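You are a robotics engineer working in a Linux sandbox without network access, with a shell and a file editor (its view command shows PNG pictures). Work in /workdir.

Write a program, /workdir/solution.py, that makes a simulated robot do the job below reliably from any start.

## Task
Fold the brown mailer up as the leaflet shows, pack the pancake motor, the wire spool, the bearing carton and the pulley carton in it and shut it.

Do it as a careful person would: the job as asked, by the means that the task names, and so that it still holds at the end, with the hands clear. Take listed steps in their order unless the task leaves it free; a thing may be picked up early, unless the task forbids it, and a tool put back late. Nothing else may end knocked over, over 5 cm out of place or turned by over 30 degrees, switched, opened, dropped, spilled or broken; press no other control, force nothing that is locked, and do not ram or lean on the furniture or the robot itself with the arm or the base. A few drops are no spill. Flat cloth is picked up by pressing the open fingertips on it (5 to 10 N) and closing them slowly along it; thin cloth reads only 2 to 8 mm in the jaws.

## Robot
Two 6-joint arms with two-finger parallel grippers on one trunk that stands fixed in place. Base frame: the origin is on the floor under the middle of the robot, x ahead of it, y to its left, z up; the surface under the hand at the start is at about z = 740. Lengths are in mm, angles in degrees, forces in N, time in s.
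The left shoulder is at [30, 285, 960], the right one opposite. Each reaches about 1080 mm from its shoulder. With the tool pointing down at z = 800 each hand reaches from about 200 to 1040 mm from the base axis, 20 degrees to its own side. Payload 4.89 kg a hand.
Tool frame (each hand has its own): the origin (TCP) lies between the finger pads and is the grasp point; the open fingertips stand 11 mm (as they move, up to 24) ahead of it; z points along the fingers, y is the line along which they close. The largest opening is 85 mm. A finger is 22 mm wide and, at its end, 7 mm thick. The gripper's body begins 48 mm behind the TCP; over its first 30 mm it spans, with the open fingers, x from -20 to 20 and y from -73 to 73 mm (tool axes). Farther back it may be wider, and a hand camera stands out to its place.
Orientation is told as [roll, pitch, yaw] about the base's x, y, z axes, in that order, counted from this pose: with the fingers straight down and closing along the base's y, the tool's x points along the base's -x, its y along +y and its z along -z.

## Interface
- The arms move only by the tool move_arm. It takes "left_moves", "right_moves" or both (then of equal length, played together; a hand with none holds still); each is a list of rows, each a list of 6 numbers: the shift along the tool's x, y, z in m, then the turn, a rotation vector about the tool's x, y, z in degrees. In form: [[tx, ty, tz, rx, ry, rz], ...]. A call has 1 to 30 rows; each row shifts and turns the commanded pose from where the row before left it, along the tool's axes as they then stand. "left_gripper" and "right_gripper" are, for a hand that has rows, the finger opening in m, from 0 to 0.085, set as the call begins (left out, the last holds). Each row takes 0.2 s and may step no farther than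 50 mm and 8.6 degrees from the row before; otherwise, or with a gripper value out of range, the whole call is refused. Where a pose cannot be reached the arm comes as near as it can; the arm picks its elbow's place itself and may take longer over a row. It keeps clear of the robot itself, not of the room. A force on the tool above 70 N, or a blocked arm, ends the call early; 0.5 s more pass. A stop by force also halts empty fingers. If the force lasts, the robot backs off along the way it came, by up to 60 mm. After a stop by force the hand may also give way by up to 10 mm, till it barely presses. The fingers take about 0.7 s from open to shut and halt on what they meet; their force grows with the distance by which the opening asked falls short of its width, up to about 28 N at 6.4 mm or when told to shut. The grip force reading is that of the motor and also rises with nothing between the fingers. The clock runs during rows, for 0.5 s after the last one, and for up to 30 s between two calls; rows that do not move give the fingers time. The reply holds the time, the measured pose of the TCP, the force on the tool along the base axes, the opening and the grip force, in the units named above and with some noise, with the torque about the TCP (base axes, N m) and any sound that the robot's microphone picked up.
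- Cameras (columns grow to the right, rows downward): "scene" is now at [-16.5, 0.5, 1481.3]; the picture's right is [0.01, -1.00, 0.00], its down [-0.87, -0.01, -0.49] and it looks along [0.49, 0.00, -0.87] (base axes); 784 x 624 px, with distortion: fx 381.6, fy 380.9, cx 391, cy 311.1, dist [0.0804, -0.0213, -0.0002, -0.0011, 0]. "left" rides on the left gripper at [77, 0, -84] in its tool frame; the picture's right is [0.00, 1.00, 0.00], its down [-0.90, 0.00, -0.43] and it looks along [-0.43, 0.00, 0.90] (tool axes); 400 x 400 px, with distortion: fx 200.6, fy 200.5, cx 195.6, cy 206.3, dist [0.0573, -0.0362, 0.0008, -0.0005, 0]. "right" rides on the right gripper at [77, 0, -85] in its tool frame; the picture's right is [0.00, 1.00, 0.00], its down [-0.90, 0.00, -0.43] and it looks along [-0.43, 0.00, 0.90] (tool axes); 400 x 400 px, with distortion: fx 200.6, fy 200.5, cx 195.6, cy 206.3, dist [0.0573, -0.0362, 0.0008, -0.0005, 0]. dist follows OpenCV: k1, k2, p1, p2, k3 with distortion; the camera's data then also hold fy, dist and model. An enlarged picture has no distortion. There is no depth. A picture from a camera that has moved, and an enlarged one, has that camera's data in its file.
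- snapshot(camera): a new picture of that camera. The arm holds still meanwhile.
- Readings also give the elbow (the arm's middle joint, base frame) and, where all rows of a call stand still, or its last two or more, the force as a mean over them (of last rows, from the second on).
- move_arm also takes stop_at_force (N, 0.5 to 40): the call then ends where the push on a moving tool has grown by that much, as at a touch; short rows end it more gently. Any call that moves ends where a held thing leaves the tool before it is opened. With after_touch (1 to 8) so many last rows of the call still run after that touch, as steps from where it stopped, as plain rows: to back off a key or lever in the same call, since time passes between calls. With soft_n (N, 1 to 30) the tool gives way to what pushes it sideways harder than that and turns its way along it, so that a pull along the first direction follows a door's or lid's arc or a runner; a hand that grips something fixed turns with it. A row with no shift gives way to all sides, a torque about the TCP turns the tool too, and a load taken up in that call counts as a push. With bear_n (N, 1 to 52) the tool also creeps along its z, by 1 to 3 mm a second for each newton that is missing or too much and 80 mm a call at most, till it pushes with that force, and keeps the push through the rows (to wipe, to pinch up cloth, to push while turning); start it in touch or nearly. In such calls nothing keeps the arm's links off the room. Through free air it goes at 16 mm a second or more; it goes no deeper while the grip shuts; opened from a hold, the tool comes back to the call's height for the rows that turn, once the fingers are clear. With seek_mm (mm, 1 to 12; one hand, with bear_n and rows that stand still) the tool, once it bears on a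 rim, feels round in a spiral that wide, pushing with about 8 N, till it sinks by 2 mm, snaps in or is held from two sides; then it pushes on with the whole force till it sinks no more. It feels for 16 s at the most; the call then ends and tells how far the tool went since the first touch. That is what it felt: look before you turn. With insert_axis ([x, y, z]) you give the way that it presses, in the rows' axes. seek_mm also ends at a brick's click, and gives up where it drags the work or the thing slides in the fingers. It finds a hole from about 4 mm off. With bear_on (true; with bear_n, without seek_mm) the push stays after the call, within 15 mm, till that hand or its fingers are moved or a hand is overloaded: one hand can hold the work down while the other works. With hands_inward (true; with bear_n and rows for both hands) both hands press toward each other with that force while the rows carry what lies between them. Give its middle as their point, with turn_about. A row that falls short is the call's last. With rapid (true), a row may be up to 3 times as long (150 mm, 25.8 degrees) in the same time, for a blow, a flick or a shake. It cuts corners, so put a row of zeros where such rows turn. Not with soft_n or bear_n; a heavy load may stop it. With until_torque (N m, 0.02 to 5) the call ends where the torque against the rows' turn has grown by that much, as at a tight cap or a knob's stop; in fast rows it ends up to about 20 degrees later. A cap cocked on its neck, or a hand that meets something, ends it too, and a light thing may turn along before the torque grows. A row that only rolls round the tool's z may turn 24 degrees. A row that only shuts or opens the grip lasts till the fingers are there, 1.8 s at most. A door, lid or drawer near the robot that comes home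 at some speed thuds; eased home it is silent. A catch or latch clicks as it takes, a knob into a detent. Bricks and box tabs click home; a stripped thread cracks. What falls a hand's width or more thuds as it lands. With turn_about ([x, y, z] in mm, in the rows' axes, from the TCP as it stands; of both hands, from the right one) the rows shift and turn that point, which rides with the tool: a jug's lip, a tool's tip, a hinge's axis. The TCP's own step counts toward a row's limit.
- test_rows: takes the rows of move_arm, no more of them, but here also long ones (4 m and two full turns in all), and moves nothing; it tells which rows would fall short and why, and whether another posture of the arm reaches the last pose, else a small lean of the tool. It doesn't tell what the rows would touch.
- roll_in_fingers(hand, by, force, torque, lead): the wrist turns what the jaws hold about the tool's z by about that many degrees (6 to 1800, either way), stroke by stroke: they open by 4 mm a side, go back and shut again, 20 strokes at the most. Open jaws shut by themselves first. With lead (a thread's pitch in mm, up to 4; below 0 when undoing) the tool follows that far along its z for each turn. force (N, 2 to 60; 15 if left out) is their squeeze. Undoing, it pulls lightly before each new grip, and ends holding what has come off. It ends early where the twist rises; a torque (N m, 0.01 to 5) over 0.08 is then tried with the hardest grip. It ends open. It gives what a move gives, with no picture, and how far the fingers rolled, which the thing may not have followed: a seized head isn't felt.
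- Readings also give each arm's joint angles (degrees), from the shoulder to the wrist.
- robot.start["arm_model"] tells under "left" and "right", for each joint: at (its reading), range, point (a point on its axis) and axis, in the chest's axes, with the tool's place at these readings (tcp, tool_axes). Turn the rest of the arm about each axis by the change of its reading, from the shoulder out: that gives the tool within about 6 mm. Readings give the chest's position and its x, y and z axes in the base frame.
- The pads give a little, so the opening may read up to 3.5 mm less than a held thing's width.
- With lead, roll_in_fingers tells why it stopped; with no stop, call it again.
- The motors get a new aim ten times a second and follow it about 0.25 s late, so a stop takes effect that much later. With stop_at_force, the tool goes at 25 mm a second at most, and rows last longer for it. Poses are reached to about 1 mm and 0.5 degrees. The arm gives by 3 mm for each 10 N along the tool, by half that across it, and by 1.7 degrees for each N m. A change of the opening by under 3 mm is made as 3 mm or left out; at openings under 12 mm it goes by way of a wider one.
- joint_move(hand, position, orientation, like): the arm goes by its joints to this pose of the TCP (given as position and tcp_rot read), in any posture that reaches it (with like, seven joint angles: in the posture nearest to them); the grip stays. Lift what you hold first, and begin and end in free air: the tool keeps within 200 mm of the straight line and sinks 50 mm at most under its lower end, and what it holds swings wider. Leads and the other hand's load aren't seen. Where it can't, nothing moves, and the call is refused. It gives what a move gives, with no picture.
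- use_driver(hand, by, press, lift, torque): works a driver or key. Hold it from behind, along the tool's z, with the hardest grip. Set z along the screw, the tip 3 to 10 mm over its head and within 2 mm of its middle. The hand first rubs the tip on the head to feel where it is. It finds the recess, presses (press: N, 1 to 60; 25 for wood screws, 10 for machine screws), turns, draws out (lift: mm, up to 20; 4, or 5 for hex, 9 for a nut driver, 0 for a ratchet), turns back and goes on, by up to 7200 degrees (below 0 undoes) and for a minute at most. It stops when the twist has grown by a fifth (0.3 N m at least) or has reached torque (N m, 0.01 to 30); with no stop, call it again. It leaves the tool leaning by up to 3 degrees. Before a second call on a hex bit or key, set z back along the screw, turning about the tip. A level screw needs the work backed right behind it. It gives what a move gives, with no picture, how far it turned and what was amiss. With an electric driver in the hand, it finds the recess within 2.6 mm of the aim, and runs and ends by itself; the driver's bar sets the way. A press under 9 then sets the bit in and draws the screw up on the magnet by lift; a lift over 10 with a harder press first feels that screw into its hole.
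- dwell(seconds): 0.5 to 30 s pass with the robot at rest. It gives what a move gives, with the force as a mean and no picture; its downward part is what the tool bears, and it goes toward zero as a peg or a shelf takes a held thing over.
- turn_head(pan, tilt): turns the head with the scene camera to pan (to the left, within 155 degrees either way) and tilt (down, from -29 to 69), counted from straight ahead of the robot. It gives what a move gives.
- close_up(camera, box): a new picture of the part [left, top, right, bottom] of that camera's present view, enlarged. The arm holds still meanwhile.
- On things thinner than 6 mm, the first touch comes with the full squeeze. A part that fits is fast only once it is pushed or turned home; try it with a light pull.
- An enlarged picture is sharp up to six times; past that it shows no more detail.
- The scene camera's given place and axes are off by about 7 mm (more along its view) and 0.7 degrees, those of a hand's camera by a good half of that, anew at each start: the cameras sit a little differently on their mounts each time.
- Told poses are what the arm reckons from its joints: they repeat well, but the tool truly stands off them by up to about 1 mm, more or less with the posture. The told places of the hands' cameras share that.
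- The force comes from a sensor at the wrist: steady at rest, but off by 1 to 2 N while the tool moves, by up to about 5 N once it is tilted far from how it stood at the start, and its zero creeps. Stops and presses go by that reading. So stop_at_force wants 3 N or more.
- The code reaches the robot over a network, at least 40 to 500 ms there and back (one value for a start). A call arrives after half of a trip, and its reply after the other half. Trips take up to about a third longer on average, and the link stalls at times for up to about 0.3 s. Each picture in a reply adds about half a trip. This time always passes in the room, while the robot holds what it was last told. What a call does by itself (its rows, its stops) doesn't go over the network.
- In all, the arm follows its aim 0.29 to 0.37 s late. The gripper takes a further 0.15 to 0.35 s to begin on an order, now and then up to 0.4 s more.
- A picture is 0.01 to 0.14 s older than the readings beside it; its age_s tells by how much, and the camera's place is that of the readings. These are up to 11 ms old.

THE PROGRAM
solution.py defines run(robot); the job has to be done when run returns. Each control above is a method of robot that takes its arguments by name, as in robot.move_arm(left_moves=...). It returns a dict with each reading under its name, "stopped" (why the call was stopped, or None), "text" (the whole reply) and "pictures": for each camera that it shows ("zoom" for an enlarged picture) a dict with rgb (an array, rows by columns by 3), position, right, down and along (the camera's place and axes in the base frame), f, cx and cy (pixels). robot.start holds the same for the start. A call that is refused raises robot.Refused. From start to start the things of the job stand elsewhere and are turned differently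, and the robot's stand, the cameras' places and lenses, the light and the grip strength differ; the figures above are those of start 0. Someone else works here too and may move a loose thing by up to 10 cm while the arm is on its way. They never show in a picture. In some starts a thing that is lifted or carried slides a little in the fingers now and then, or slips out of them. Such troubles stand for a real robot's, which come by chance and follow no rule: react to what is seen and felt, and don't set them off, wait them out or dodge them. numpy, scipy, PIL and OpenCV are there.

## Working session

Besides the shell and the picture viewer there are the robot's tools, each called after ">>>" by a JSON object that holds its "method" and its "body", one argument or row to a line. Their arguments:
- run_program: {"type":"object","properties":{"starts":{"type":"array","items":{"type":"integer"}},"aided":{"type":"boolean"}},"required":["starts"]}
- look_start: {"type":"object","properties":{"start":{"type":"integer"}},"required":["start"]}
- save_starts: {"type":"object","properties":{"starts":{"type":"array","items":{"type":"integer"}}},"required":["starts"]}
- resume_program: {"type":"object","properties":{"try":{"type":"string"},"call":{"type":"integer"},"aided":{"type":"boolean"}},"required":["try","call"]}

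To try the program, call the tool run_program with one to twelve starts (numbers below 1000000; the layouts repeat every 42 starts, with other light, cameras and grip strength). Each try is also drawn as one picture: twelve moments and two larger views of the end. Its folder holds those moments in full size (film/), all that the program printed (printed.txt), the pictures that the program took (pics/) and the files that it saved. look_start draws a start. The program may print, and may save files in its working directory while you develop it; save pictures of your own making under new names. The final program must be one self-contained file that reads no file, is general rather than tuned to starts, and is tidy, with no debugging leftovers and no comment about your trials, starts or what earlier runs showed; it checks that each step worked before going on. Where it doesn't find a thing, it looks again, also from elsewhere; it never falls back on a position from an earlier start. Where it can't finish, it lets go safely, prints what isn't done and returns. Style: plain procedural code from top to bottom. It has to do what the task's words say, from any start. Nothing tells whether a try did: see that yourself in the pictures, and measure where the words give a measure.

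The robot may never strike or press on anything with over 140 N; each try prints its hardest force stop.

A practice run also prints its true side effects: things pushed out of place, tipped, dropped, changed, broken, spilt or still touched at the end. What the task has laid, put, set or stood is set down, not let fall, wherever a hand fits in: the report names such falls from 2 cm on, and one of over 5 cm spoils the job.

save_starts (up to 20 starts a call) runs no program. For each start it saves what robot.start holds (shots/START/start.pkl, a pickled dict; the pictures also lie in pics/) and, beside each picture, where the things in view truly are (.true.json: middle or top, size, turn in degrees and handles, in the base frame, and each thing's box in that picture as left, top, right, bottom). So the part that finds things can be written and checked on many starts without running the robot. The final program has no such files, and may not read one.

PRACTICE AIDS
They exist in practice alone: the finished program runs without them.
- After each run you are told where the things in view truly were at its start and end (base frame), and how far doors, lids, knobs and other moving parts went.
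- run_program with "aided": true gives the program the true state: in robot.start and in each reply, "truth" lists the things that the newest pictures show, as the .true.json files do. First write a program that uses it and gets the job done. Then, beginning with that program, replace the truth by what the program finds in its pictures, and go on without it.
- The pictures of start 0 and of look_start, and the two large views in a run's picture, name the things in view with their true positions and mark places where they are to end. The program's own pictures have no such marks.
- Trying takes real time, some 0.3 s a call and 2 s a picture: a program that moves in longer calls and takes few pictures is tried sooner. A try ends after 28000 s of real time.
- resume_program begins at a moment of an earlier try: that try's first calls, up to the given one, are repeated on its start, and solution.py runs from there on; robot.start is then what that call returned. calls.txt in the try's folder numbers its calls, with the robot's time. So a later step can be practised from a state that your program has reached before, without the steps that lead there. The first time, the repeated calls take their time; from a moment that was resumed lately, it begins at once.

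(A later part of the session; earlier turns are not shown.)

```bash
cd /workdir && cat lib.py
```

```text
import numpy as np
from scipy.spatial.transform import Rotation as Rot
np.set_printoptions(suppress=True, precision=1, linewidth=200)
HANDS = ('left', 'right')
S = {}


def vec(*x):
    return np.array(x, float)


def rz(deg):
    return Rot.from_euler('z', deg, degrees=True).as_matrix()


def cs(deg):
    return vec(np.cos(np.radians(deg)), np.sin(np.radians(deg)))


def attitude(p):
    """Tool axes of a pose (x, y, z, heading of the camera side, lean to x, lean to y)."""
    return Rot.from_rotvec([-p[5], p[4], 0], degrees=True).as_matrix() @ rz(p[3]) @ np.diag([1., -1., -1.])


def as_pose(position, R, near):
    """The pose with these tool axes whose heading lies nearest to `near`."""
    up = -R[:, 2]
    lean = up[:2] / max(np.hypot(*up[:2]), 1e-9) * np.degrees(np.arccos(np.clip(up[2], -1, 1)))
    x = Rot.from_rotvec([lean[1], -lean[0], 0], degrees=True).apply(R[:, 0])
    return vec(*position, near + (np.degrees(np.arctan2(x[1], x[0])) - near + 180) % 360 - 180, *lean)


def measured(hand, near=None):
    r = S['reply']
    R = Rot.from_euler('xyz', r[hand + '_tcp_rot'], degrees=True).as_matrix() @ np.diag([-1., 1., -1.])
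    return as_pose(r[hand + '_position'], R, S['cmd'][hand][3] if near is None else near)


def init(robot):
    S.update(robot=robot, reply=robot.start, frame=vec(0, 0, 740, -90))
    S['cmd'] = {h: measured(h, -180) for h in HANDS}
    S['open'] = {h: float(robot.start[h + '_opening']) for h in HANDS}


def tip(opening):
    """How far the fingertips stand ahead of the TCP."""
    return np.sqrt(57.5 ** 2 - (opening / 2 - 5.7) ** 2) - 33.2


def world(p):
    return S['frame'][:3] + np.asarray(p, float) @ rz(S['frame'][3]).T


def local(p):
    return (np.asarray(p, float) - S['frame'][:3]) @ rz(S['frame'][3])


def at(point, cam, lean=(0, 0), off=(0, 0, 24)):
    """Pose that puts the tool point `off` at a point of the mailer frame."""
    yaw = S['frame'][3]
    pose = vec(0, 0, 0, cam + yaw, *(cs(lean[0] + yaw) * lean[1]))
    pose[:3] = world(point) - attitude(pose) @ vec(*off)
    return pose


def where(hand, off=(0, 0, 24)):
    p = measured(hand)
    return local(p[:3] + attitude(p) @ vec(*off))


def force(hand):
    return vec(*S['reply'][hand + '_contact_force']) @ rz(S['frame'][3])


def shifted(hand, d):
    return S['cmd'][hand] + vec(*(rz(S['frame'][3]) @ vec(*d)), 0, 0, 0)


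def row(a, b):
    Ra = attitude(a)
    return [*map(float, Ra.T @ (b[:3] - a[:3]) / 1000), *map(float, Rot.from_matrix(Ra.T @ attitude(b)).as_rotvec(degrees=True))]


def go(paths, grip=None, step=45., wait=0, **options):
    grip = grip or {}
    paths = {h: np.atleast_2d(paths.get(h, S['cmd'][h])) for h in HANDS if h in paths or h in grip}
    poses = {h: [S['cmd'][h]] for h in paths}
    for i in range(max(map(len, paths.values()))):
        legs = {h: (poses[h][-1], p[min(i, len(p) - 1)]) for h, p in paths.items()}
        n = max(max(np.linalg.norm((b - a)[:3]) / step, np.linalg.norm((b - a)[3:]) / 8.2) for a, b in legs.values())
        n = max(1, int(np.ceil(n - 1e-6)))
        for h, (a, b) in legs.items():
            poses[h] += [a + (b - a) * k / n for k in range(1, n + 1)]
    for h in poses:
        poses[h] += poses[h][-1:] * wait
    for h, opening in grip.items():
        options[h + '_gripper'] = opening / 1000
        S['open'][h] = opening
    i = 0
    while i < len(poses[h]) - 1:
        part = {h: [S['cmd'][h], *p[i + 1:i + 31]] for h, p in poses.items()}
        r = S['reply'] = S['robot'].move_arm(**{h + '_moves': [row(a, b) for a, b in zip(p, p[1:])] for h, p in part.items()}, **options)
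        extra = [l for l in r['text'].split('\n') if not l.startswith(('left_', 'right_', 'time_s', 'chest', 'head', 'left joints', 'right joints'))]
        extra = [e for e in extra if not e.startswith('stops so far')]
        if extra: print('   !!', r['time_s'], [e[:160] for e in extra])
        if r['stopped']:
            S['cmd'].update({h: measured(h) for h in part})
            return False
        S['cmd'].update({h: p[-1] for h, p in part.items()})
        i += 30
    return True


def project(c, P):
    P = np.asarray(P, float) - c['position']
    x, y = P @ c['right'] / (P @ c['along']), P @ c['down'] / (P @ c['along'])
    if 'dist' in c:
        k1, k2, p1, p2, k3 = c['dist']; r2 = x * x + y * y; g = 1 + k1 * r2 + k2 * r2 ** 2 + k3 * r2 ** 3
        x, y = x * g + 2 * p1 * x * y + p2 * (r2 + 2 * x * x), y * g + p1 * (r2 + 2 * y * y) + 2 * p2 * x * y
    return np.stack([x * c['f'] + c['cx'], y * c.get('fy', c['f']) + c['cy']], -1)

# ---- dev helpers
import pickle
def rep(tag='', hands=HANDS):
    r = S['reply']; s = f"{tag} t={r['time_s']:.0f}"
    for h in hands:
        e = np.linalg.norm((measured(h) - S['cmd'][h])[:3])
        s += f" |{h[0]} {where(h, (0, 0, tip(r[h + '_opening'])))} e{e:.1f} F{force(h)} o{r[h + '_opening']:.0f}"
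    print(s)
def angles(r):
    d = {''.join(w[0] for w in t['name'].replace('brown mailer ', '').split()).upper(): t['now'] for t in r.get('truth', []) if 'now' in t}
    m = [t for t in r.get('truth', []) if t['name'] == 'brown mailer']
    s = f"M{local(m[0]['centre'])} {m[0]['yaw']:.0f}/{m[0]['tilt']} " if m else ''
    return s + ' '.join(f'{k}={v:.0f}' for k, v in sorted(d.items()) if abs(v) > 1.5)
def see(tag='', c=(0, 30, 30), half=200):
    if 'scene' not in S:
        S['scene'] = {k: v for k, v in (S['robot'].start['pictures'].get('scene') or S['robot'].snapshot(camera='scene')['pictures']['scene']).items() if k != 'rgb'}
    cam = S['scene']; P = world(c)
    q = project(cam, P); k = half * cam['f'] / ((P - cam['position']) @ cam['along'])
    r = S['robot'].close_up(camera='scene', box=[int(q[0] - k), int(q[1] - .8 * k), int(q[0] + k), int(q[1] + .8 * k)])
    print('SEE', tag, angles(r)); return r
def snap(h, tag=''):
    r = S['robot'].snapshot(camera=h); print('SNAP', h[0], tag, angles(r)); return r
def truthframe(r):
    T = {t['name']: t for t in r['truth']}
    if 'brown mailer' not in T: print('no mailer truth'); return
    m = T['brown mailer']; S['frame'] = vec(m['centre'][0], m['centre'][1], 740, m['yaw'])
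def mark(name):
    st = {k: v for k, v in S.items() if k not in ('robot', 'reply')}
    pickle.dump((S['reply']['time_s'], st), open(f'mark_{name}.pkl', 'wb'))
def steps(robot, seq):
    init(robot)
    names = [n for n, f in seq]; i = 0
    if RESUME:
        S.update(pickle.loads(RESUME[1])[1]); i = names.index(RESUME[0])
    for n, f in seq[i:]:
        go({'left': S['cmd']['left']}); mark(n); print('==', n)
        f()
```

```bash
cd /workdir && cat g2.py && cat h1.py && cat h2.py
```

```text
MOCK=False
L,R='left','right'
HOME=vec(305,205,740,-90)
def dwell(t): S['reply']=S['robot'].dwell(seconds=t)
def lowest(cam,lean):
    Rm=rz(-S['frame'][3])@attitude(at((0,0,0),cam,lean))
    return min((Rm@(x,y,z))[2] for x in(-11,11) for y,z in((-6.5,0),(6.5,0),(13,-6),(-13,-6)))
def hold(hand,point,cam,lean,newton=38,above=100):
    p=vec(*point,3-lowest(cam,lean))
    go({hand:[at(p+(0,0,above),cam,lean),at(p+(0,0,6),cam,lean)]},{hand:0}); zero=force(hand)
    c,s=cs(lean[1]); d=-vec(*(cs(lean[0])*s*c*.13),.3*c*c+.17*s*s)
    go({hand:at(p+d*newton,cam,lean)},step=5)
    for _ in range(2):
        miss=newton-(force(hand)-zero)[2]
        if miss<5 or MOCK: break
        go({hand:shifted(hand,d*miss)},step=5)
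    rep('hold',[hand])
def park(*hands):
    go({h:shifted(h,(0,0,max(0,150-where(h)[2]))) for h in hands})
    go({h:at(*{L:((-230,0,230),-180),R:((260,0,230),0)}[h]) for h in hands})
def arc(hinge,out,a,r,t=0,side=0):
    """point at radius r, angle a over the table, t behind the card's middle"""
    c,s=cs(a); o=cs(out)
    return vec(*(vec(*hinge)+o*(r*c+t*s)+cs(out+90)*side),1.5+r*s-t*c)
def lift(hand,hinge,out,length,cam,top=40,pre=3.5,opening=60,want=12,pinch=True):
    lean=(out,4.5); off=(0,opening/2*np.sign(cs(cam-90)@cs(out)),tip(opening))
    P=lambda a,r,t=2,down=0:at(arc(hinge,out,a,r,t)-(0,0,down),cam,lean,off)
    go({hand:[P(0,length+8,-70),P(0,length+8,-5)]},{hand:opening}); zero=force(hand)
    go({hand:[P(0,length+3,2.3),P(0,length-pre,2.)]},step=3)
    r=length-pre; a=0; log=[]
    while True:
        f=force(hand)-zero; N=f[:2]@cs(out)*cs(a)[0]+f[2]*cs(a)[1]; T=f[:2]@cs(out)*cs(a)[1]-f[2]*cs(a)[0]
        log.append(f'{a}:r{r:.1f} N{N:.1f} T{T:.1f}')
        if a>=top or (a and N<2 and not MOCK): break
        r+=np.clip((N-want)/3.5,-2,2); a+=10
        go({hand:[P(a-5,r),P(a,r)]},step=5)
    print(' lift',' | '.join(log))
    go({hand:[P(a,length+6),P(a/2,length+10),P(0,length+8,0)]},step=20)
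    go({hand:[P(12,length-3,1.5,9)]+[P(a,length-3,1.5,9) for a in(24,36,48,60)]+[P(70,length-3,1.5,15)]},step=9); rep('bite',[hand])
    if pinch: go({hand:at((*hinge,21.5),cam)},{hand:0},step=6,wait=2); rep('pinch',[hand])
    else: go({hand:[P(45,length,1.5,9),P(20,length+10,1.5,0),P(20,length+10,1.5,-50)]},step=30)
def moved(pose,d): return pose+vec(*(rz(S['frame'][3])@vec(*d)),0,0,0)
def pusher(hinge,out,length,cam,a,lean=None):
    lean=lean or (out,0); off=(0,-6.5*np.sign(cs(cam-90)@cs(out)),24)
    p=arc(hinge,out,a,length,1.5)-(0,0,min(12,length*cs(a)[1]-4)) if a<=90 else arc(hinge,out,a,length-12,1.5)
    return at(p,cam,lean,off)
def s_front():
    truthframe(S['robot'].start)
    hold(L,(-25,20),-180,(110,25))
    lift(R,(35,-56.5),-90,58,0,pinch=False)
    P=lambda a:pusher((50,-56.5),-90,58,0,a)
    go({R:[moved(P(28),(0,-14,50)),moved(P(28),(0,-14,0))]},{R:0})
    go({R:[P(a) for a in np.linspace(28,174,13)]},step=14); rep('FW',[R]); snap(R); dwell(5)
    go({R:[P(150),P(125),P(100),P(80),moved(P(80),(0,-5,60))]}); go({L:shifted(L,(0,0,100))}); park(L)
def carry(hand,u,cam,goal):
    go({hand:at((u,-56.5,110),cam)},{hand:40}); truthframe(snap(hand))
    go({hand:at((u,-56.5,28),cam)})
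    go({},{hand:0},wait=3); rep('pinch',[hand])
    go({hand:shifted(hand,(0,0,2))})
    S['frame']=goal.copy()
    go({hand:[at((u,-56.5,30),cam),at((u,-56.5,28),cam)]},step=20)
    go({},{hand:40},wait=2); go({hand:shifted(hand,(0,0,80))})
def s_carry(): carry(R,32,0,HOME)
def s_tuck():
    hold(R,(30,135),0,(-50,27))
    lift(L,(-15,224),90,52,-180)
    go({R:[shifted(R,(0,0,50)),at((10,20,80),-60,(-75,20))]})
    hold(R,(10,-10),-90,(-75,18),above=40)
def s_pull():
    zero=force(L)
    T=lambda a:at(arc((-15,56.5),90,a,167.5-4.5*min(1,a/25))+(0,0,20),-180)
    for a in range(20,91,23):
        go({L:[T(a-12),T(a)]},step=15); print(a,force(L)-zero)
    snap(L); dwell(2)
    go({L:[T(70),T(50)]},step=25); go({},{L:60},wait=2); go({L:shifted(L,(0,0,45))})
def s_back():
    cam=-180; off=(0,-6.5*np.sign(cs(cam-90)@cs(90)),24)
    P=lambda v,w,lean:at((-5,v,w),cam,(90,lean),off)
    go({L:[P(215,195,10),P(205,130,30),P(150,55,48),P(112,28,48)]},{L:0})
    A=lambda a:P(*arc((0,56.5),90,a,49,1.5)[1:],48)
    go({L:[A(a) for a in (*range(38,111,12),120,130,140,146)]},step=12); rep(); snap(L); dwell(2)
    go({R:[shifted(R,(3,-10,40)),shifted(R,(40,-25,90)),at((200,-20,170),-60,(-30,10))]},step=20); snap(L,'free')
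    B=lambda a,lean:at(arc((-5,56.5),90,a,46,1.5),cam,(90,lean))
    go({L:[B(150,38),B(160,28),B(172,20)]},step=6); rep('BW',[L]); snap(L); dwell(5)
    go({L:[B(150,35),B(130,45),A(100),A(75),P(150,60,45),P(190,110,40)]},step=25); snap(L)
def s_carry2():
    go({L:at((-120,170,220),-150,(120,25)),R:at((35,-50,130),0)})
    carry(R,35,0,vec(455,205,740,-90))
TIPS=np.array([(x,y,z) for x in(-11,11) for y,z in((-6.5,0),(6.5,0),(13,-6),(-13,-6))])
def ear(hand,su,sv,top=155):
    def P(e,up=0):
        d=vec(su*cs(e)[0],-sv*cs(e)[1],0); n=vec(-su*cs(e)[1],-sv*cs(e)[0],0)
        ln=vec(su*(np.interp(e,(-60,20),(54,45)) if sv>0 else 30),sv*np.interp(e,(0,150),(4,-16))); lean=(np.degrees(np.arctan2(ln[1],ln[0])),np.hypot(*ln))
        Rm=rz(-S['frame'][3])@attitude(at((0,0,0),-90,lean))
        h=(TIPS@Rm.T@n).max(); w=np.interp(e,(0,60),(14,18))
        return at(vec(su*90,sv*57.5,w)+38*d-(1.5+h)*n,-90,lean,(0,0,24+up))
    go({hand:[P(-62,110 if sv<0 else 70),P(-62)]},{hand:0})
    go({hand:[P(e) for e in np.linspace(-50,top,15)]},step=14); rep(top,[hand]); snap(hand); dwell(4)
    go({hand:[P(e) for e in (130,105,80,65)]+[P(65,110)]},step=25)
def s_earsL():
    hold(R,(40,0),0,(0,10))
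    go({L:at((-220,110,120),-110,(170,45))})
    ear(L,-1,1); ear(L,-1,-1)
    go({R:shifted(R,(0,0,110)),L:shifted(L,(0,0,40))})
def s_earsR():
    go({R:at((220,100,120),-90,(0,45)),L:at((-60,0,130),-180,(180,10))})
    hold(L,(-45,0),-180,(180,14))
    ear(R,1,1); ear(R,1,-1); truthframe(see('ears',(0,20,40),170))
def sidepose(su,p,lean,o=50):
    out=90-90*su; cam=-90
    return at((su*abs(p[0]),0,p[-1]),cam,(out,lean),(0,o/2*np.sign(cs(cam-90)@cs(out)),tip(o)))
def side(hand,su):
    out=90-90*su; length=120.2
    P=lambda a,r,lean=4.5,t=2:sidepose(su,arc((93.3,0),0,a,r,t),lean)
    go({hand:[P(0,length+8,t=-70),P(0,length+8,t=-5)]},{hand:50}); zero=force(hand)
    r=length-3
    go({hand:[P(0,length+3,t=2.3),P(0,r)]},step=3)
    for _ in range(3):
        N=(force(hand)-zero)[:2]@cs(out); print(r,N)
        if abs(N-9)<2 or MOCK: break
        r+=np.clip((N-9)/3.5,-2.5,2.5); go({hand:P(0,r)},step=3)
    ang=lambda t:print(t,force(hand)-zero,' '.join(x for x in angles(S['reply']).split() if x[:3] in ('LOW','LWT','LIW','ROW','RWT','RIW')))
    snap(hand)
    B=lambda a,dr=0:sidepose(su,arc((155,0),0,a,r-61.7+dr,2),4.5+a/3)
    go({hand:[B(a,-a/30) for a in (7,14,21,28)]},step=5); ang(28)
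    go({hand:[B(a,-a/30) for a in (35,42)]},step=5,wait=3); ang(42)
    go({hand:[B(36,3),B(28,10),P(3,length+10,15),P(0,length+8,20,-1.5)]},step=15); ang('free')
    go({hand:[P(0,r,24,-2),P(5,r-2,36),P(12,r-5,48)]},step=6); ang(12)
    go({hand:[P(20,r-8,52),P(30,r-16,52)]},step=8); ang(30)
    go({hand:[P(45,92,50),P(65,84,45),P(80,82,45),P(93,82,45)]},step=12); ang('up')
    Q=lambda a,r,lean=45:sidepose(su,arc((93.3,0),0,a,r,1.5)+(0,0,58),lean)
    go({hand:[Q(110,25,40),Q(130,26,30),Q(150,27,15),Q(170,29,2)]},step=7); rep('T',[hand]); snap(hand); dwell(2)
    go({hand:[Q(150,28,10),Q(120,32,20),P(75,92,30),P(60,100,35),sidepose(su,(175,125),45)]},step=20); snap(hand)
def roll(hand,su):
    P=lambda u,w,lean,o=40:sidepose(su,(u,w),lean,o)
    go({hand:[P(190,80,55),P(175,45,60)]},{hand:40})
    go({hand:[P(130,45,60),P(110,45,60),P(95,45,58)]},step=12); rep('',[hand]); snap(hand)
    for path,o in (([P(94,44,25)],40),([P(94,40,10),P(94.5,30,0)],40),([P(94.5,16,0,27)],27),([P(94.8,18,0,20),P(94.8,20,0,14),P(94.8,22,0,9),P(94.8,24,0,9),P(94.8,24,0,9)],0)):
        go({hand:path},{hand:o},step=6); rep(angles(S['reply']),[hand])
    assert MOCK or S['reply'][hand+'_opening']<12
    go({},{hand:30},wait=1); go({hand:at((su*88,0,85),-90)}); 
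    go({hand:at((su*88,0,70),-90)},{hand:0},wait=2)
    go({hand:at((su*88,0,49),-90)},step=4,wait=3); rep(angles(S['reply']),[hand])
    go({hand:at((su*88,0,130),-90)}); snap(hand)
def s_press():
    go({R:at((88,0,80),-90)},{R:0},wait=2)
    for w in (60,56,52,48):
        go({R:at((88,0,w),-90)},step=3); rep('',[R]); print(angles(S['reply']),[k for k in S['reply'] if not k.startswith(('left','right'))])
    snap(R); dwell(3)
    go({R:at((88,0,110),-90)}); snap(R)
def s_sideL():
    go({L:shifted(L,(-10,0,110))}); go({L:at((-215,0,110),-90),R:at((50,0,120),0,(0,10))})
    hold(R,(45,0),0,(0,14))
    side(L,-1)
def s_look():
    go({R:shifted(R,(0,0,120))}); park(L,R); see('box',(0,40,50),170)
def run0(robot):
    steps(robot,[('front',s_front),('carry',s_carry),('tuck',s_tuck),('pull',s_pull),('back',s_back),('carry2',s_carry2),('earsL',s_earsL),('earsR',s_earsR),('sideR',lambda:side(R,1)),('rollR',lambda:roll(R,1)),('fin',s_press),('sideL',s_sideL),('rollL',lambda:roll(L,-1)),('fin2',s_look)])
ITEMS=[('wire spool',(2,24),-90,44,18,6,16),('bearing carton',(2,-21),-90,46,18,6,0),('pancake motor',(-49,0),0,42,30,11,0),('pulley carton',(50,0),0,28,20,7,0)]
def s_pack():
    box=S['frame'].copy()
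    go({R:vec(400,-170,950,-180,0,0)},{R:85})
    r=snap(R); T={t['name']:t for t in r['truth']}
    for name,place,cam,width,height,depth,lean in ITEMS:
        t=T[name]; o=width+24
        S['frame']=vec(*t['centre'][:2],749,t['yaw'])
        G=lambda p,w:at((*p,w),cam,(-90,lean),(0,0,tip(width)))
        go({R:G((0,0),70)},{R:o}); S['robot'].snapshot(camera=R); zero=force(R)
        go({R:G((0,0),depth)},step=25); go({},{R:width-8},wait=2); rep(name,[R])
        go({R:G((0,0),85)}); print(' weight',force(R)-zero)
        S['frame']=box.copy()
        go({R:[G((190,-20),100),G(place,85)]}); S['robot'].snapshot(camera=R); zero=force(R)
        go({R:G(place,12+depth)},step=20); go({R:G(place,2.5+depth)},step=4); print(' down',force(R)-zero)
        go({},{R:width+5},wait=2); go({R:G(place,110)},step=25)
        r=snap(R); print([(x['name'][:5],local(x['centre'])) for x in r['truth'] if x['name'] in [i[0] for i in ITEMS]])
        go({R:G((190,-20),120)})
    park(R); truthframe(see('packed',(0,40,50),170))
def run(robot):
    steps(robot,[('pack',s_pack),('packed',lambda:0)])
def lidp(u,l,n,a):
    c,s=cs(a); return vec(u,56.5-l*c-n*s,59.5+l*s-n*c)
def tilted(point,cam,lean,tilt,off=(0,0,24)):
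    """like at(), then tipped toward the robot by tilt about the u axis through the point"""
    p=at(point,cam,lean,off); Rm=Rot.from_rotvec(rz(S['frame'][3])[:,0]*tilt,degrees=True).as_matrix()@attitude(p)
    return as_pose(world(point)-Rm@vec(*off),Rm,p[3])
def tuckgrip(hand,a,tau,d,u):
    su=1 if hand==R else -1; t=90-a+tau
    return tilted(lidp(u,109.5,0,a)+d*vec(0,-cs(t)[1],cs(t)[0]),-90+90*su,(90-90*su,22),t)
def holdlid(hand,u):
    go({hand:[tuckgrip(hand,111,5,110,u),tuckgrip(hand,111,5,75,u)]},{hand:70})
    go({hand:tuckgrip(hand,111,5,14,u)},step=25); go({},{hand:0},wait=3); zero=force(hand)
    go({hand:tuckgrip(hand,107,2,10,u)},step=3); rep('lidhold',[hand]); print(force(hand)-zero)
def wing(hand,su,top=166):
    cam=-90; lean=(90-90*su,68); a=107
    Rm=rz(-S['frame'][3])@attitude(tilted((0,0,0),cam,lean,90-a))
    def P(e,back=0):
        d=lidp(su*cs(e)[0],0,cs(e)[1],a)-lidp(0,0,0,a); n=lidp(-su*cs(e)[1],0,cs(e)[0],a)-lidp(0,0,0,a)
        h=(TIPS@Rm.T@n).max()
        return tilted(lidp(su*82,60,0,a)+36*d-(1.5+h)*n,cam,lean,90-a,(0,0,24+back))
    go({hand:[P(-20,90),P(-20)]},{hand:0})
    for e0,e1 in ((-8,60),(72,120),(132,top)):
        go({hand:[P(e) for e in np.linspace(e0,e1,5)]},step=12); rep(angles(S['reply']))
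    snap(hand); dwell(5)
    go({hand:[P(e) for e in (140,115,90,75)]+[P(75,90)]},step=25); snap(hand)
def s_wingR():
    go({L:at((-60,90,320),-180,(180,22)),R:at((250,90,190),-90,(0,55))})
    holdlid(L,45); snap(L); wing(R,1)
    go({},{L:60},wait=2); go({L:tuckgrip(L,111,5,110,45)})
def s_wingL():
    go({L:at((-250,90,210),-90,(180,55)),R:at((150,100,300),0,(0,22))})
    holdlid(R,-45); snap(R); wing(L,-1)
def holdwall(hand,su,newton=30):
    cam=-90+90*su; lean=(90-90*su,26); p=vec(su*97.8,-15,58.8)
    go({hand:[at(p+(su*30,0,70),cam,lean),at(p+(0,0,6),cam,lean)]},{hand:0}); zero=force(hand)
    c,s=cs(lean[1]); d=-vec(*(cs(lean[0])*s*c*.13),.3*c*c+.17*s*s)
    go({hand:at(p+d*newton,cam,lean)},step=4); rep('wall',[hand])
def s_tuckfold():
    holdwall(L,-1)
    go({R:[tuckgrip(R,a,t,14,-45) for a,t in ((112,10),(122,30),(130,55),(134,80),(134,100),(134,116))]},step=12); rep(); snap(R); dwell(4)
    go({R:[tuckgrip(R,a,t,14,-45) for a,t in ((128,90),(118,64))]},step=15)
    go({},{R:30},wait=2); go({R:tuckgrip(R,118,64,85,-45)}); snap(R)
def s_lid():
    go({R:[at((30,20,290),0,(0,15)),at((20,150,230),0,(60,15))]},{R:0})
    A=lambda a,l=92:at(lidp(0,l,-1.5,a),0,(90,np.interp(a,(40,120),(0,40))),(0,-6.5*np.sign(cs(-90)@cs(90)),24))
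    go({R:[A(130)]+[A(a) for a in (115,100,88,80)]},step=20); rep(); snap(R)
    go({R:[A(a) for a in (72,64,56)]},step=8); rep(angles(S['reply']))
    go({R:[A(a) for a in (48,40,30,22)]},step=15); rep(); snap(R); dwell(3)
    go({R:[A(35),A(50),A(65),moved(A(65),(0,15,50))]},step=25); snap(R); see('lid',(0,20,70),170)
def vblock(a,tau,up=0,o=52,d=30):
    g=np.degrees(np.arcsin(d*cs(tau)[1]/o)); t=90-a+tau
    front=lidp(0,109.5,0,a)+d*vec(0,-cs(t)[1],cs(t)[0])+1.5*vec(0,cs(t)[0],cs(t)[1])
    return tilted(front,0,(0,0),g-a,(0,o/2*np.sign(cs(-90)@cs(-90)),tip(o)+up))
def s_tuckin():
    go({R:vblock(55,60,45)},{R:52},wait=1)
    for path in ([vblock(55,60),vblock(46,62),vblock(40,70)],[vblock(38,85),vblock(36,100)],[vblock(35,118),vblock(32,120)],[vblock(26,118),vblock(20,114),vblock(15,108)]):
        go({R:path},step=7); rep(); snap(R)
    F=lambda v,w:at((0,v,w),0,(0,0),(0,-26*np.sign(cs(-90)@cs(-90)),tip(52)))
    go({R:[F(-12,74),F(-20,66),F(-22,58)]},step=5); rep(); snap(R)
    go({R:shifted(R,(0,0,40))}); snap(R)
    go({R:at((0,-40,90),0)},{R:0},wait=2); go({R:at((0,-40,54),0)},step=5); rep(); snap(R); dwell(5)
    go({R:shifted(R,(0,0,90))}); snap(R); go({L:shifted(L,(-10,0,60))}); park(L,R); see('shut',(0,0,50),140); dwell(10); see('shut',(0,0,50),140)
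def run(robot):
    steps(robot,[('packed',s_wingR),('wingL',s_wingL),('tuckfold',s_tuckfold),('lid',s_lid),('tuckin',s_tuckin),('end',lambda:0)])
```

```bash
cd /workdir && cat mk.py && cat mock.py && cat tmp/mocksetup.py && ls . tmp runs
```

```text
#!/usr/bin/env python3
"""mk.py file.py [run mark] : builds solution.py; with run+mark prints the resume call"""
import sys,glob,pickle,re
src=open('/workdir/lib.py').read()+'\n'+''.join(open('/workdir/'+f).read()+'\n' for f in sys.argv[1].split(','))
res='RESUME = None\n'
if len(sys.argv)>2:
    d=glob.glob(f'/workdir/runs/{int(sys.argv[2]):03d}_*')[0]
    b=open(f'{d}/mark_{sys.argv[3]}.pkl','rb').read();t=pickle.loads(b)[0]
    L=[l.split() for l in open(d+'/calls.txt') if l[0].isdigit()]
    c=min((l for l in L if l[3]=='move_arm'),key=lambda l:abs(float(l[1])-t))
    print('resume',d.split('/')[-1],'call',c[0],'t',t,c[1])
    res=f'RESUME = ({sys.argv[3]!r}, {b!r})\n'
open('/workdir/solution.py','w').write(res+src)
"""Kinematic stand-in: checks joint limits, reach and arm-arm clearance of solution.py"""
import numpy as np,pickle,sys,json,os
from scipy.spatial.transform import Rotation as Rot
IDX=[0,1,3,4,5,6]
class Arm:
    def __init__(s,m):
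        s.q0=np.array(m['at'])[IDX];s.rng=np.array(m['range'])[IDX];s.P=np.array(m['point'])[IDX]+[0,0,960];s.A=np.array(m['axis'])[IDX];s.A/=np.linalg.norm(s.A,axis=1)[:,None]
        s.t=np.array(m['tcp'])+[0,0,960];s.R=Rot.from_matrix(np.array(m['tool_axes']).T).as_matrix();s.q=s.q0.copy()
    def fk(s,q):
        R=np.eye(3);t=np.zeros(3);P=[];A=[]
        for i in range(6):
            P.append(R@s.P[i]+t);A.append(R@s.A[i])
            Q=Rot.from_rotvec(s.A[i]*np.radians(q[i]-s.q0[i])).as_matrix();t=t+R@(s.P[i]-Q@s.P[i]);R=R@Q
        return R@s.t+t,R@s.R,np.array(P),np.array(A)
    def ik(s,p,R):
        for k in range(25):
            t,Q,P,A=s.fk(s.q);e=np.r_[p-t,200*Rot.from_matrix(R@Q.T).as_rotvec()]
            if np.linalg.norm(e)<.2:break
            J=np.r_[np.cross(A,t-P).T,200*A.T];s.q=s.q+np.degrees(J.T@np.linalg.solve(J@J.T+25*np.eye(6),e))
        return np.linalg.norm(e)
    def spheres(s,o):
        t,R,P,A=s.fk(s.q);out=[]
        def cap(a,b,r,n):
            for k in np.linspace(0,1,max(2,int(np.linalg.norm(b-a)/r*1.5))):out.append((*(a+(b-a)*k),r,n))
        cap(P[1],P[2]+A[1]*((P[1]-P[2])@A[1]),60,0);cap(P[2],P[3],48,1)
        d=(P[4]-P[3])/np.linalg.norm(P[4]-P[3]);cap(P[3]-d*20,P[4],45,2)
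        w=P[5]-R[:,2]*100;d=(w-P[4])/100;cap(P[4]-d*20,w,45,3);cap(w-R[:,2]*20,t-R[:,2]*100,42,4)
        cap(t+R@[77,-5,-95],t+R@[77,5,-95],28,5)
        tp=np.sqrt(57.5**2-(o/2-5.7)**2)-33.2
        for g in(-1,1):
            for x in(-5,5):cap(t+R@[x,g*(o/2+5),tp-6],t+R@[x,g*(o/2+7),tp-40],7,6)
            cap(t+R@[0,g*(o/2+20),tp-50],t+R@[0,g*(50+o/8),-64-o/10+o/3.5],15,6);cap(t+R@[0,g*(o/2+7),tp-48],t+R@[0,g*15,-80],19,6)
        return np.array(out)
NAMES=['upper','fore','w1','w2','body','cam','finger']
class Robot:
    class Refused(Exception):pass
    def __init__(s,n=0):
        s.start=pickle.load(open(f'/workdir/shots/{n}/start.pkl','rb'));s.start['truth']=json.load(open(f'/workdir/shots/{n}/pics/000_scene.true.json'))['things']
        s.arm={h:Arm(s.start['arm_model'][h]) for h in('left','right')};s.cmd={h:a.fk(a.q)[:2] for h,a in s.arm.items()};s.o={'left':85,'right':85};s.t=0;s.n=0;s.check=None
    def reply(s):
        r={'stopped':None,'text':'time_s','time_s':s.t,'pictures':s.start['pictures'],'truth':[]}
        for h,a in s.arm.items():
            p,R=s.cmd[h];r[h+'_position']=list(p);r[h+'_tcp_rot']=list(Rot.from_matrix(R@np.diag([-1,1,-1])).as_euler('xyz',degrees=True));r[h+'_contact_force']=[0,0,0];r[h+'_torque']=[0,0,0];r[h+'_opening']=s.o[h];r[h+'_grasp_force']=0
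            r[h+'_joint angles']=list(np.insert(a.q,2,0))
        return r
    def move_arm(s,**k):
        s.n+=1;bad={};n=len(k.get('left_moves') or k['right_moves'])
        for h in s.arm:
            if h+'_gripper' in k:s.o[h]=k[h+'_gripper']*1000
        near=(1e9,)
        for i in range(n):
            for h,a in s.arm.items():
                if h+'_moves' not in k:continue
                w=np.array(k[h+'_moves'][i]);p,R=s.cmd[h]
                assert np.linalg.norm(w[:3])<=.05 and np.linalg.norm(w[3:])<=8.6,w
                s.cmd[h]=p+R@w[:3]*1000,R@Rot.from_rotvec(w[3:],degrees=True).as_matrix()
                q=a.q.copy();e=a.ik(*s.cmd[h])
                if e>1:bad[h+' reach']=round(e)
                if np.abs(a.q-q).max()>25:bad[h+' fast']=round(np.abs(a.q-q).max())
                for j in range(6):
                    if not a.rng[j,0]+4<a.q[j]<a.rng[j,1]-4:bad[f'{h} j{j}']=round(a.q[j])
                if not 15<abs(a.q[4])<165:bad[h+' wrist singular']=round(a.q[4])
            L,Q=(s.arm[h].spheres(s.o[h]) for h in('left','right'))
            D=np.linalg.norm(L[:,None,:3]-Q[None,:,:3],axis=2)-L[:,None,3]-Q[None,:,3];a,b=np.unravel_index(D.argmin(),D.shape)
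            near=min(near,(round(D.min()),NAMES[int(L[a,4])],NAMES[int(Q[b,4])],i))
            for h,Z in(('left',L),('right',Q)):
                z=Z[Z[:,4]<6];m=(z[:,2]-z[:,3]-740).min()
                if m<10:bad[h+' table']=round(m)
                z=Z[Z[:,4]>0];m=(np.hypot(z[:,0],z[:,1])-z[:,3]-45).min()
                if m<15:bad[h+' trunk']=round(m)
                a=Z[Z[:,4]==0];b=Z[Z[:,4]>=3];m=(np.linalg.norm(a[:,None,:3]-b[None,:,:3],axis=2)-a[:,None,3]-b[None,:,3]).min()
                if m<15:bad[h+' self']=round(m)
                z=Z[(Z[:,2]-Z[:,3]<1005)&(Z[:,1]>-60)&(Z[:,1]<420)]
                if len(z):
                    m=((650+(np.minimum(z[:,2],1005)-740)*.45-z[:,0])*.91-z[:,3]).min()
                    if m<10:bad[h+' leaflet']=round(m)
        if near[0]<20:bad['arms']=near
        s.t+=n*.2+.8
        if bad:print('   MOCK call',s.n,'t',round(s.t),bad)
        return s.reply()
    def dwell(s,seconds):s.t+=seconds;return s.reply()
    def snapshot(s,**k):return s.reply()
    close_up=snapshot
if __name__=='__main__':
    src=open('/workdir/solution.py').read();os.chdir('/workdir/tmp');g={};exec(src,g);g['RESUME']=None
    for n in('rep','see','snap'):g[n]=lambda *a,**k:{'truth':[]}
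    g['MOCK']=True
    r=Robot(int(sys.argv[1]) if len(sys.argv)>1 else 0);g['run'](r);print('total time',round(r.t),'calls',r.n)
def run(robot):
    def setup():
        S['frame']=vec(458,208,740,-90); go({L:at((-230,0,230),-180),R:at((260,0,230),0)})
    steps(robot,[('s',setup),('packed',s_wingR),('wingL',s_wingL),('tuckfold',s_tuckfold),('lid',s_lid),('tuckin',s_tuckin),('end',lambda:0)])
.:
e1.py
e2.py
e3.py
e4.py
e5.py
f1.py
f2.py
g1.py
g2.py
h1.py
h2.py
lib.py
mk.py
mk.sh
mock.py
pics
runs
sheet.py
shots
solution.py
start0
tmp

runs:
002_start0
003_start0
004_start0
005_start0
006_start0
007_start0
008_start0
009_start0
010_start0
011_start0
012_start0
013_start0
014_start0
015_start0
016_start0
017_start0
018_start0
019_start0
020_start0
021_start0
022_start0
023_start0
024_start0
025_start0
026_start0
027_start0
028_start0

tmp:
leaf.png
m0.png
m12.png
m18.png
m6.png
mark_back.pkl
mark_carry.pkl
mark_carry2.pkl
mark_drag.pkl
mark_earsL.pkl
mark_earsR.pkl
mark_end.pkl
mark_fin.pkl
mark_fin2.pkl
mark_front.pkl
mark_lid.pkl
mark_packed.pkl
mark_photo.pkl
mark_pull.pkl
mark_rollL.pkl
mark_rollR.pkl
mark_s.pkl
mark_sideL.pkl
mark_sideR.pkl
mark_tuck.pkl
mark_tuckfold.pkl
mark_tuckin.pkl
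mark_wingL.pkl
mocksetup.py
rect.png
s.png
```

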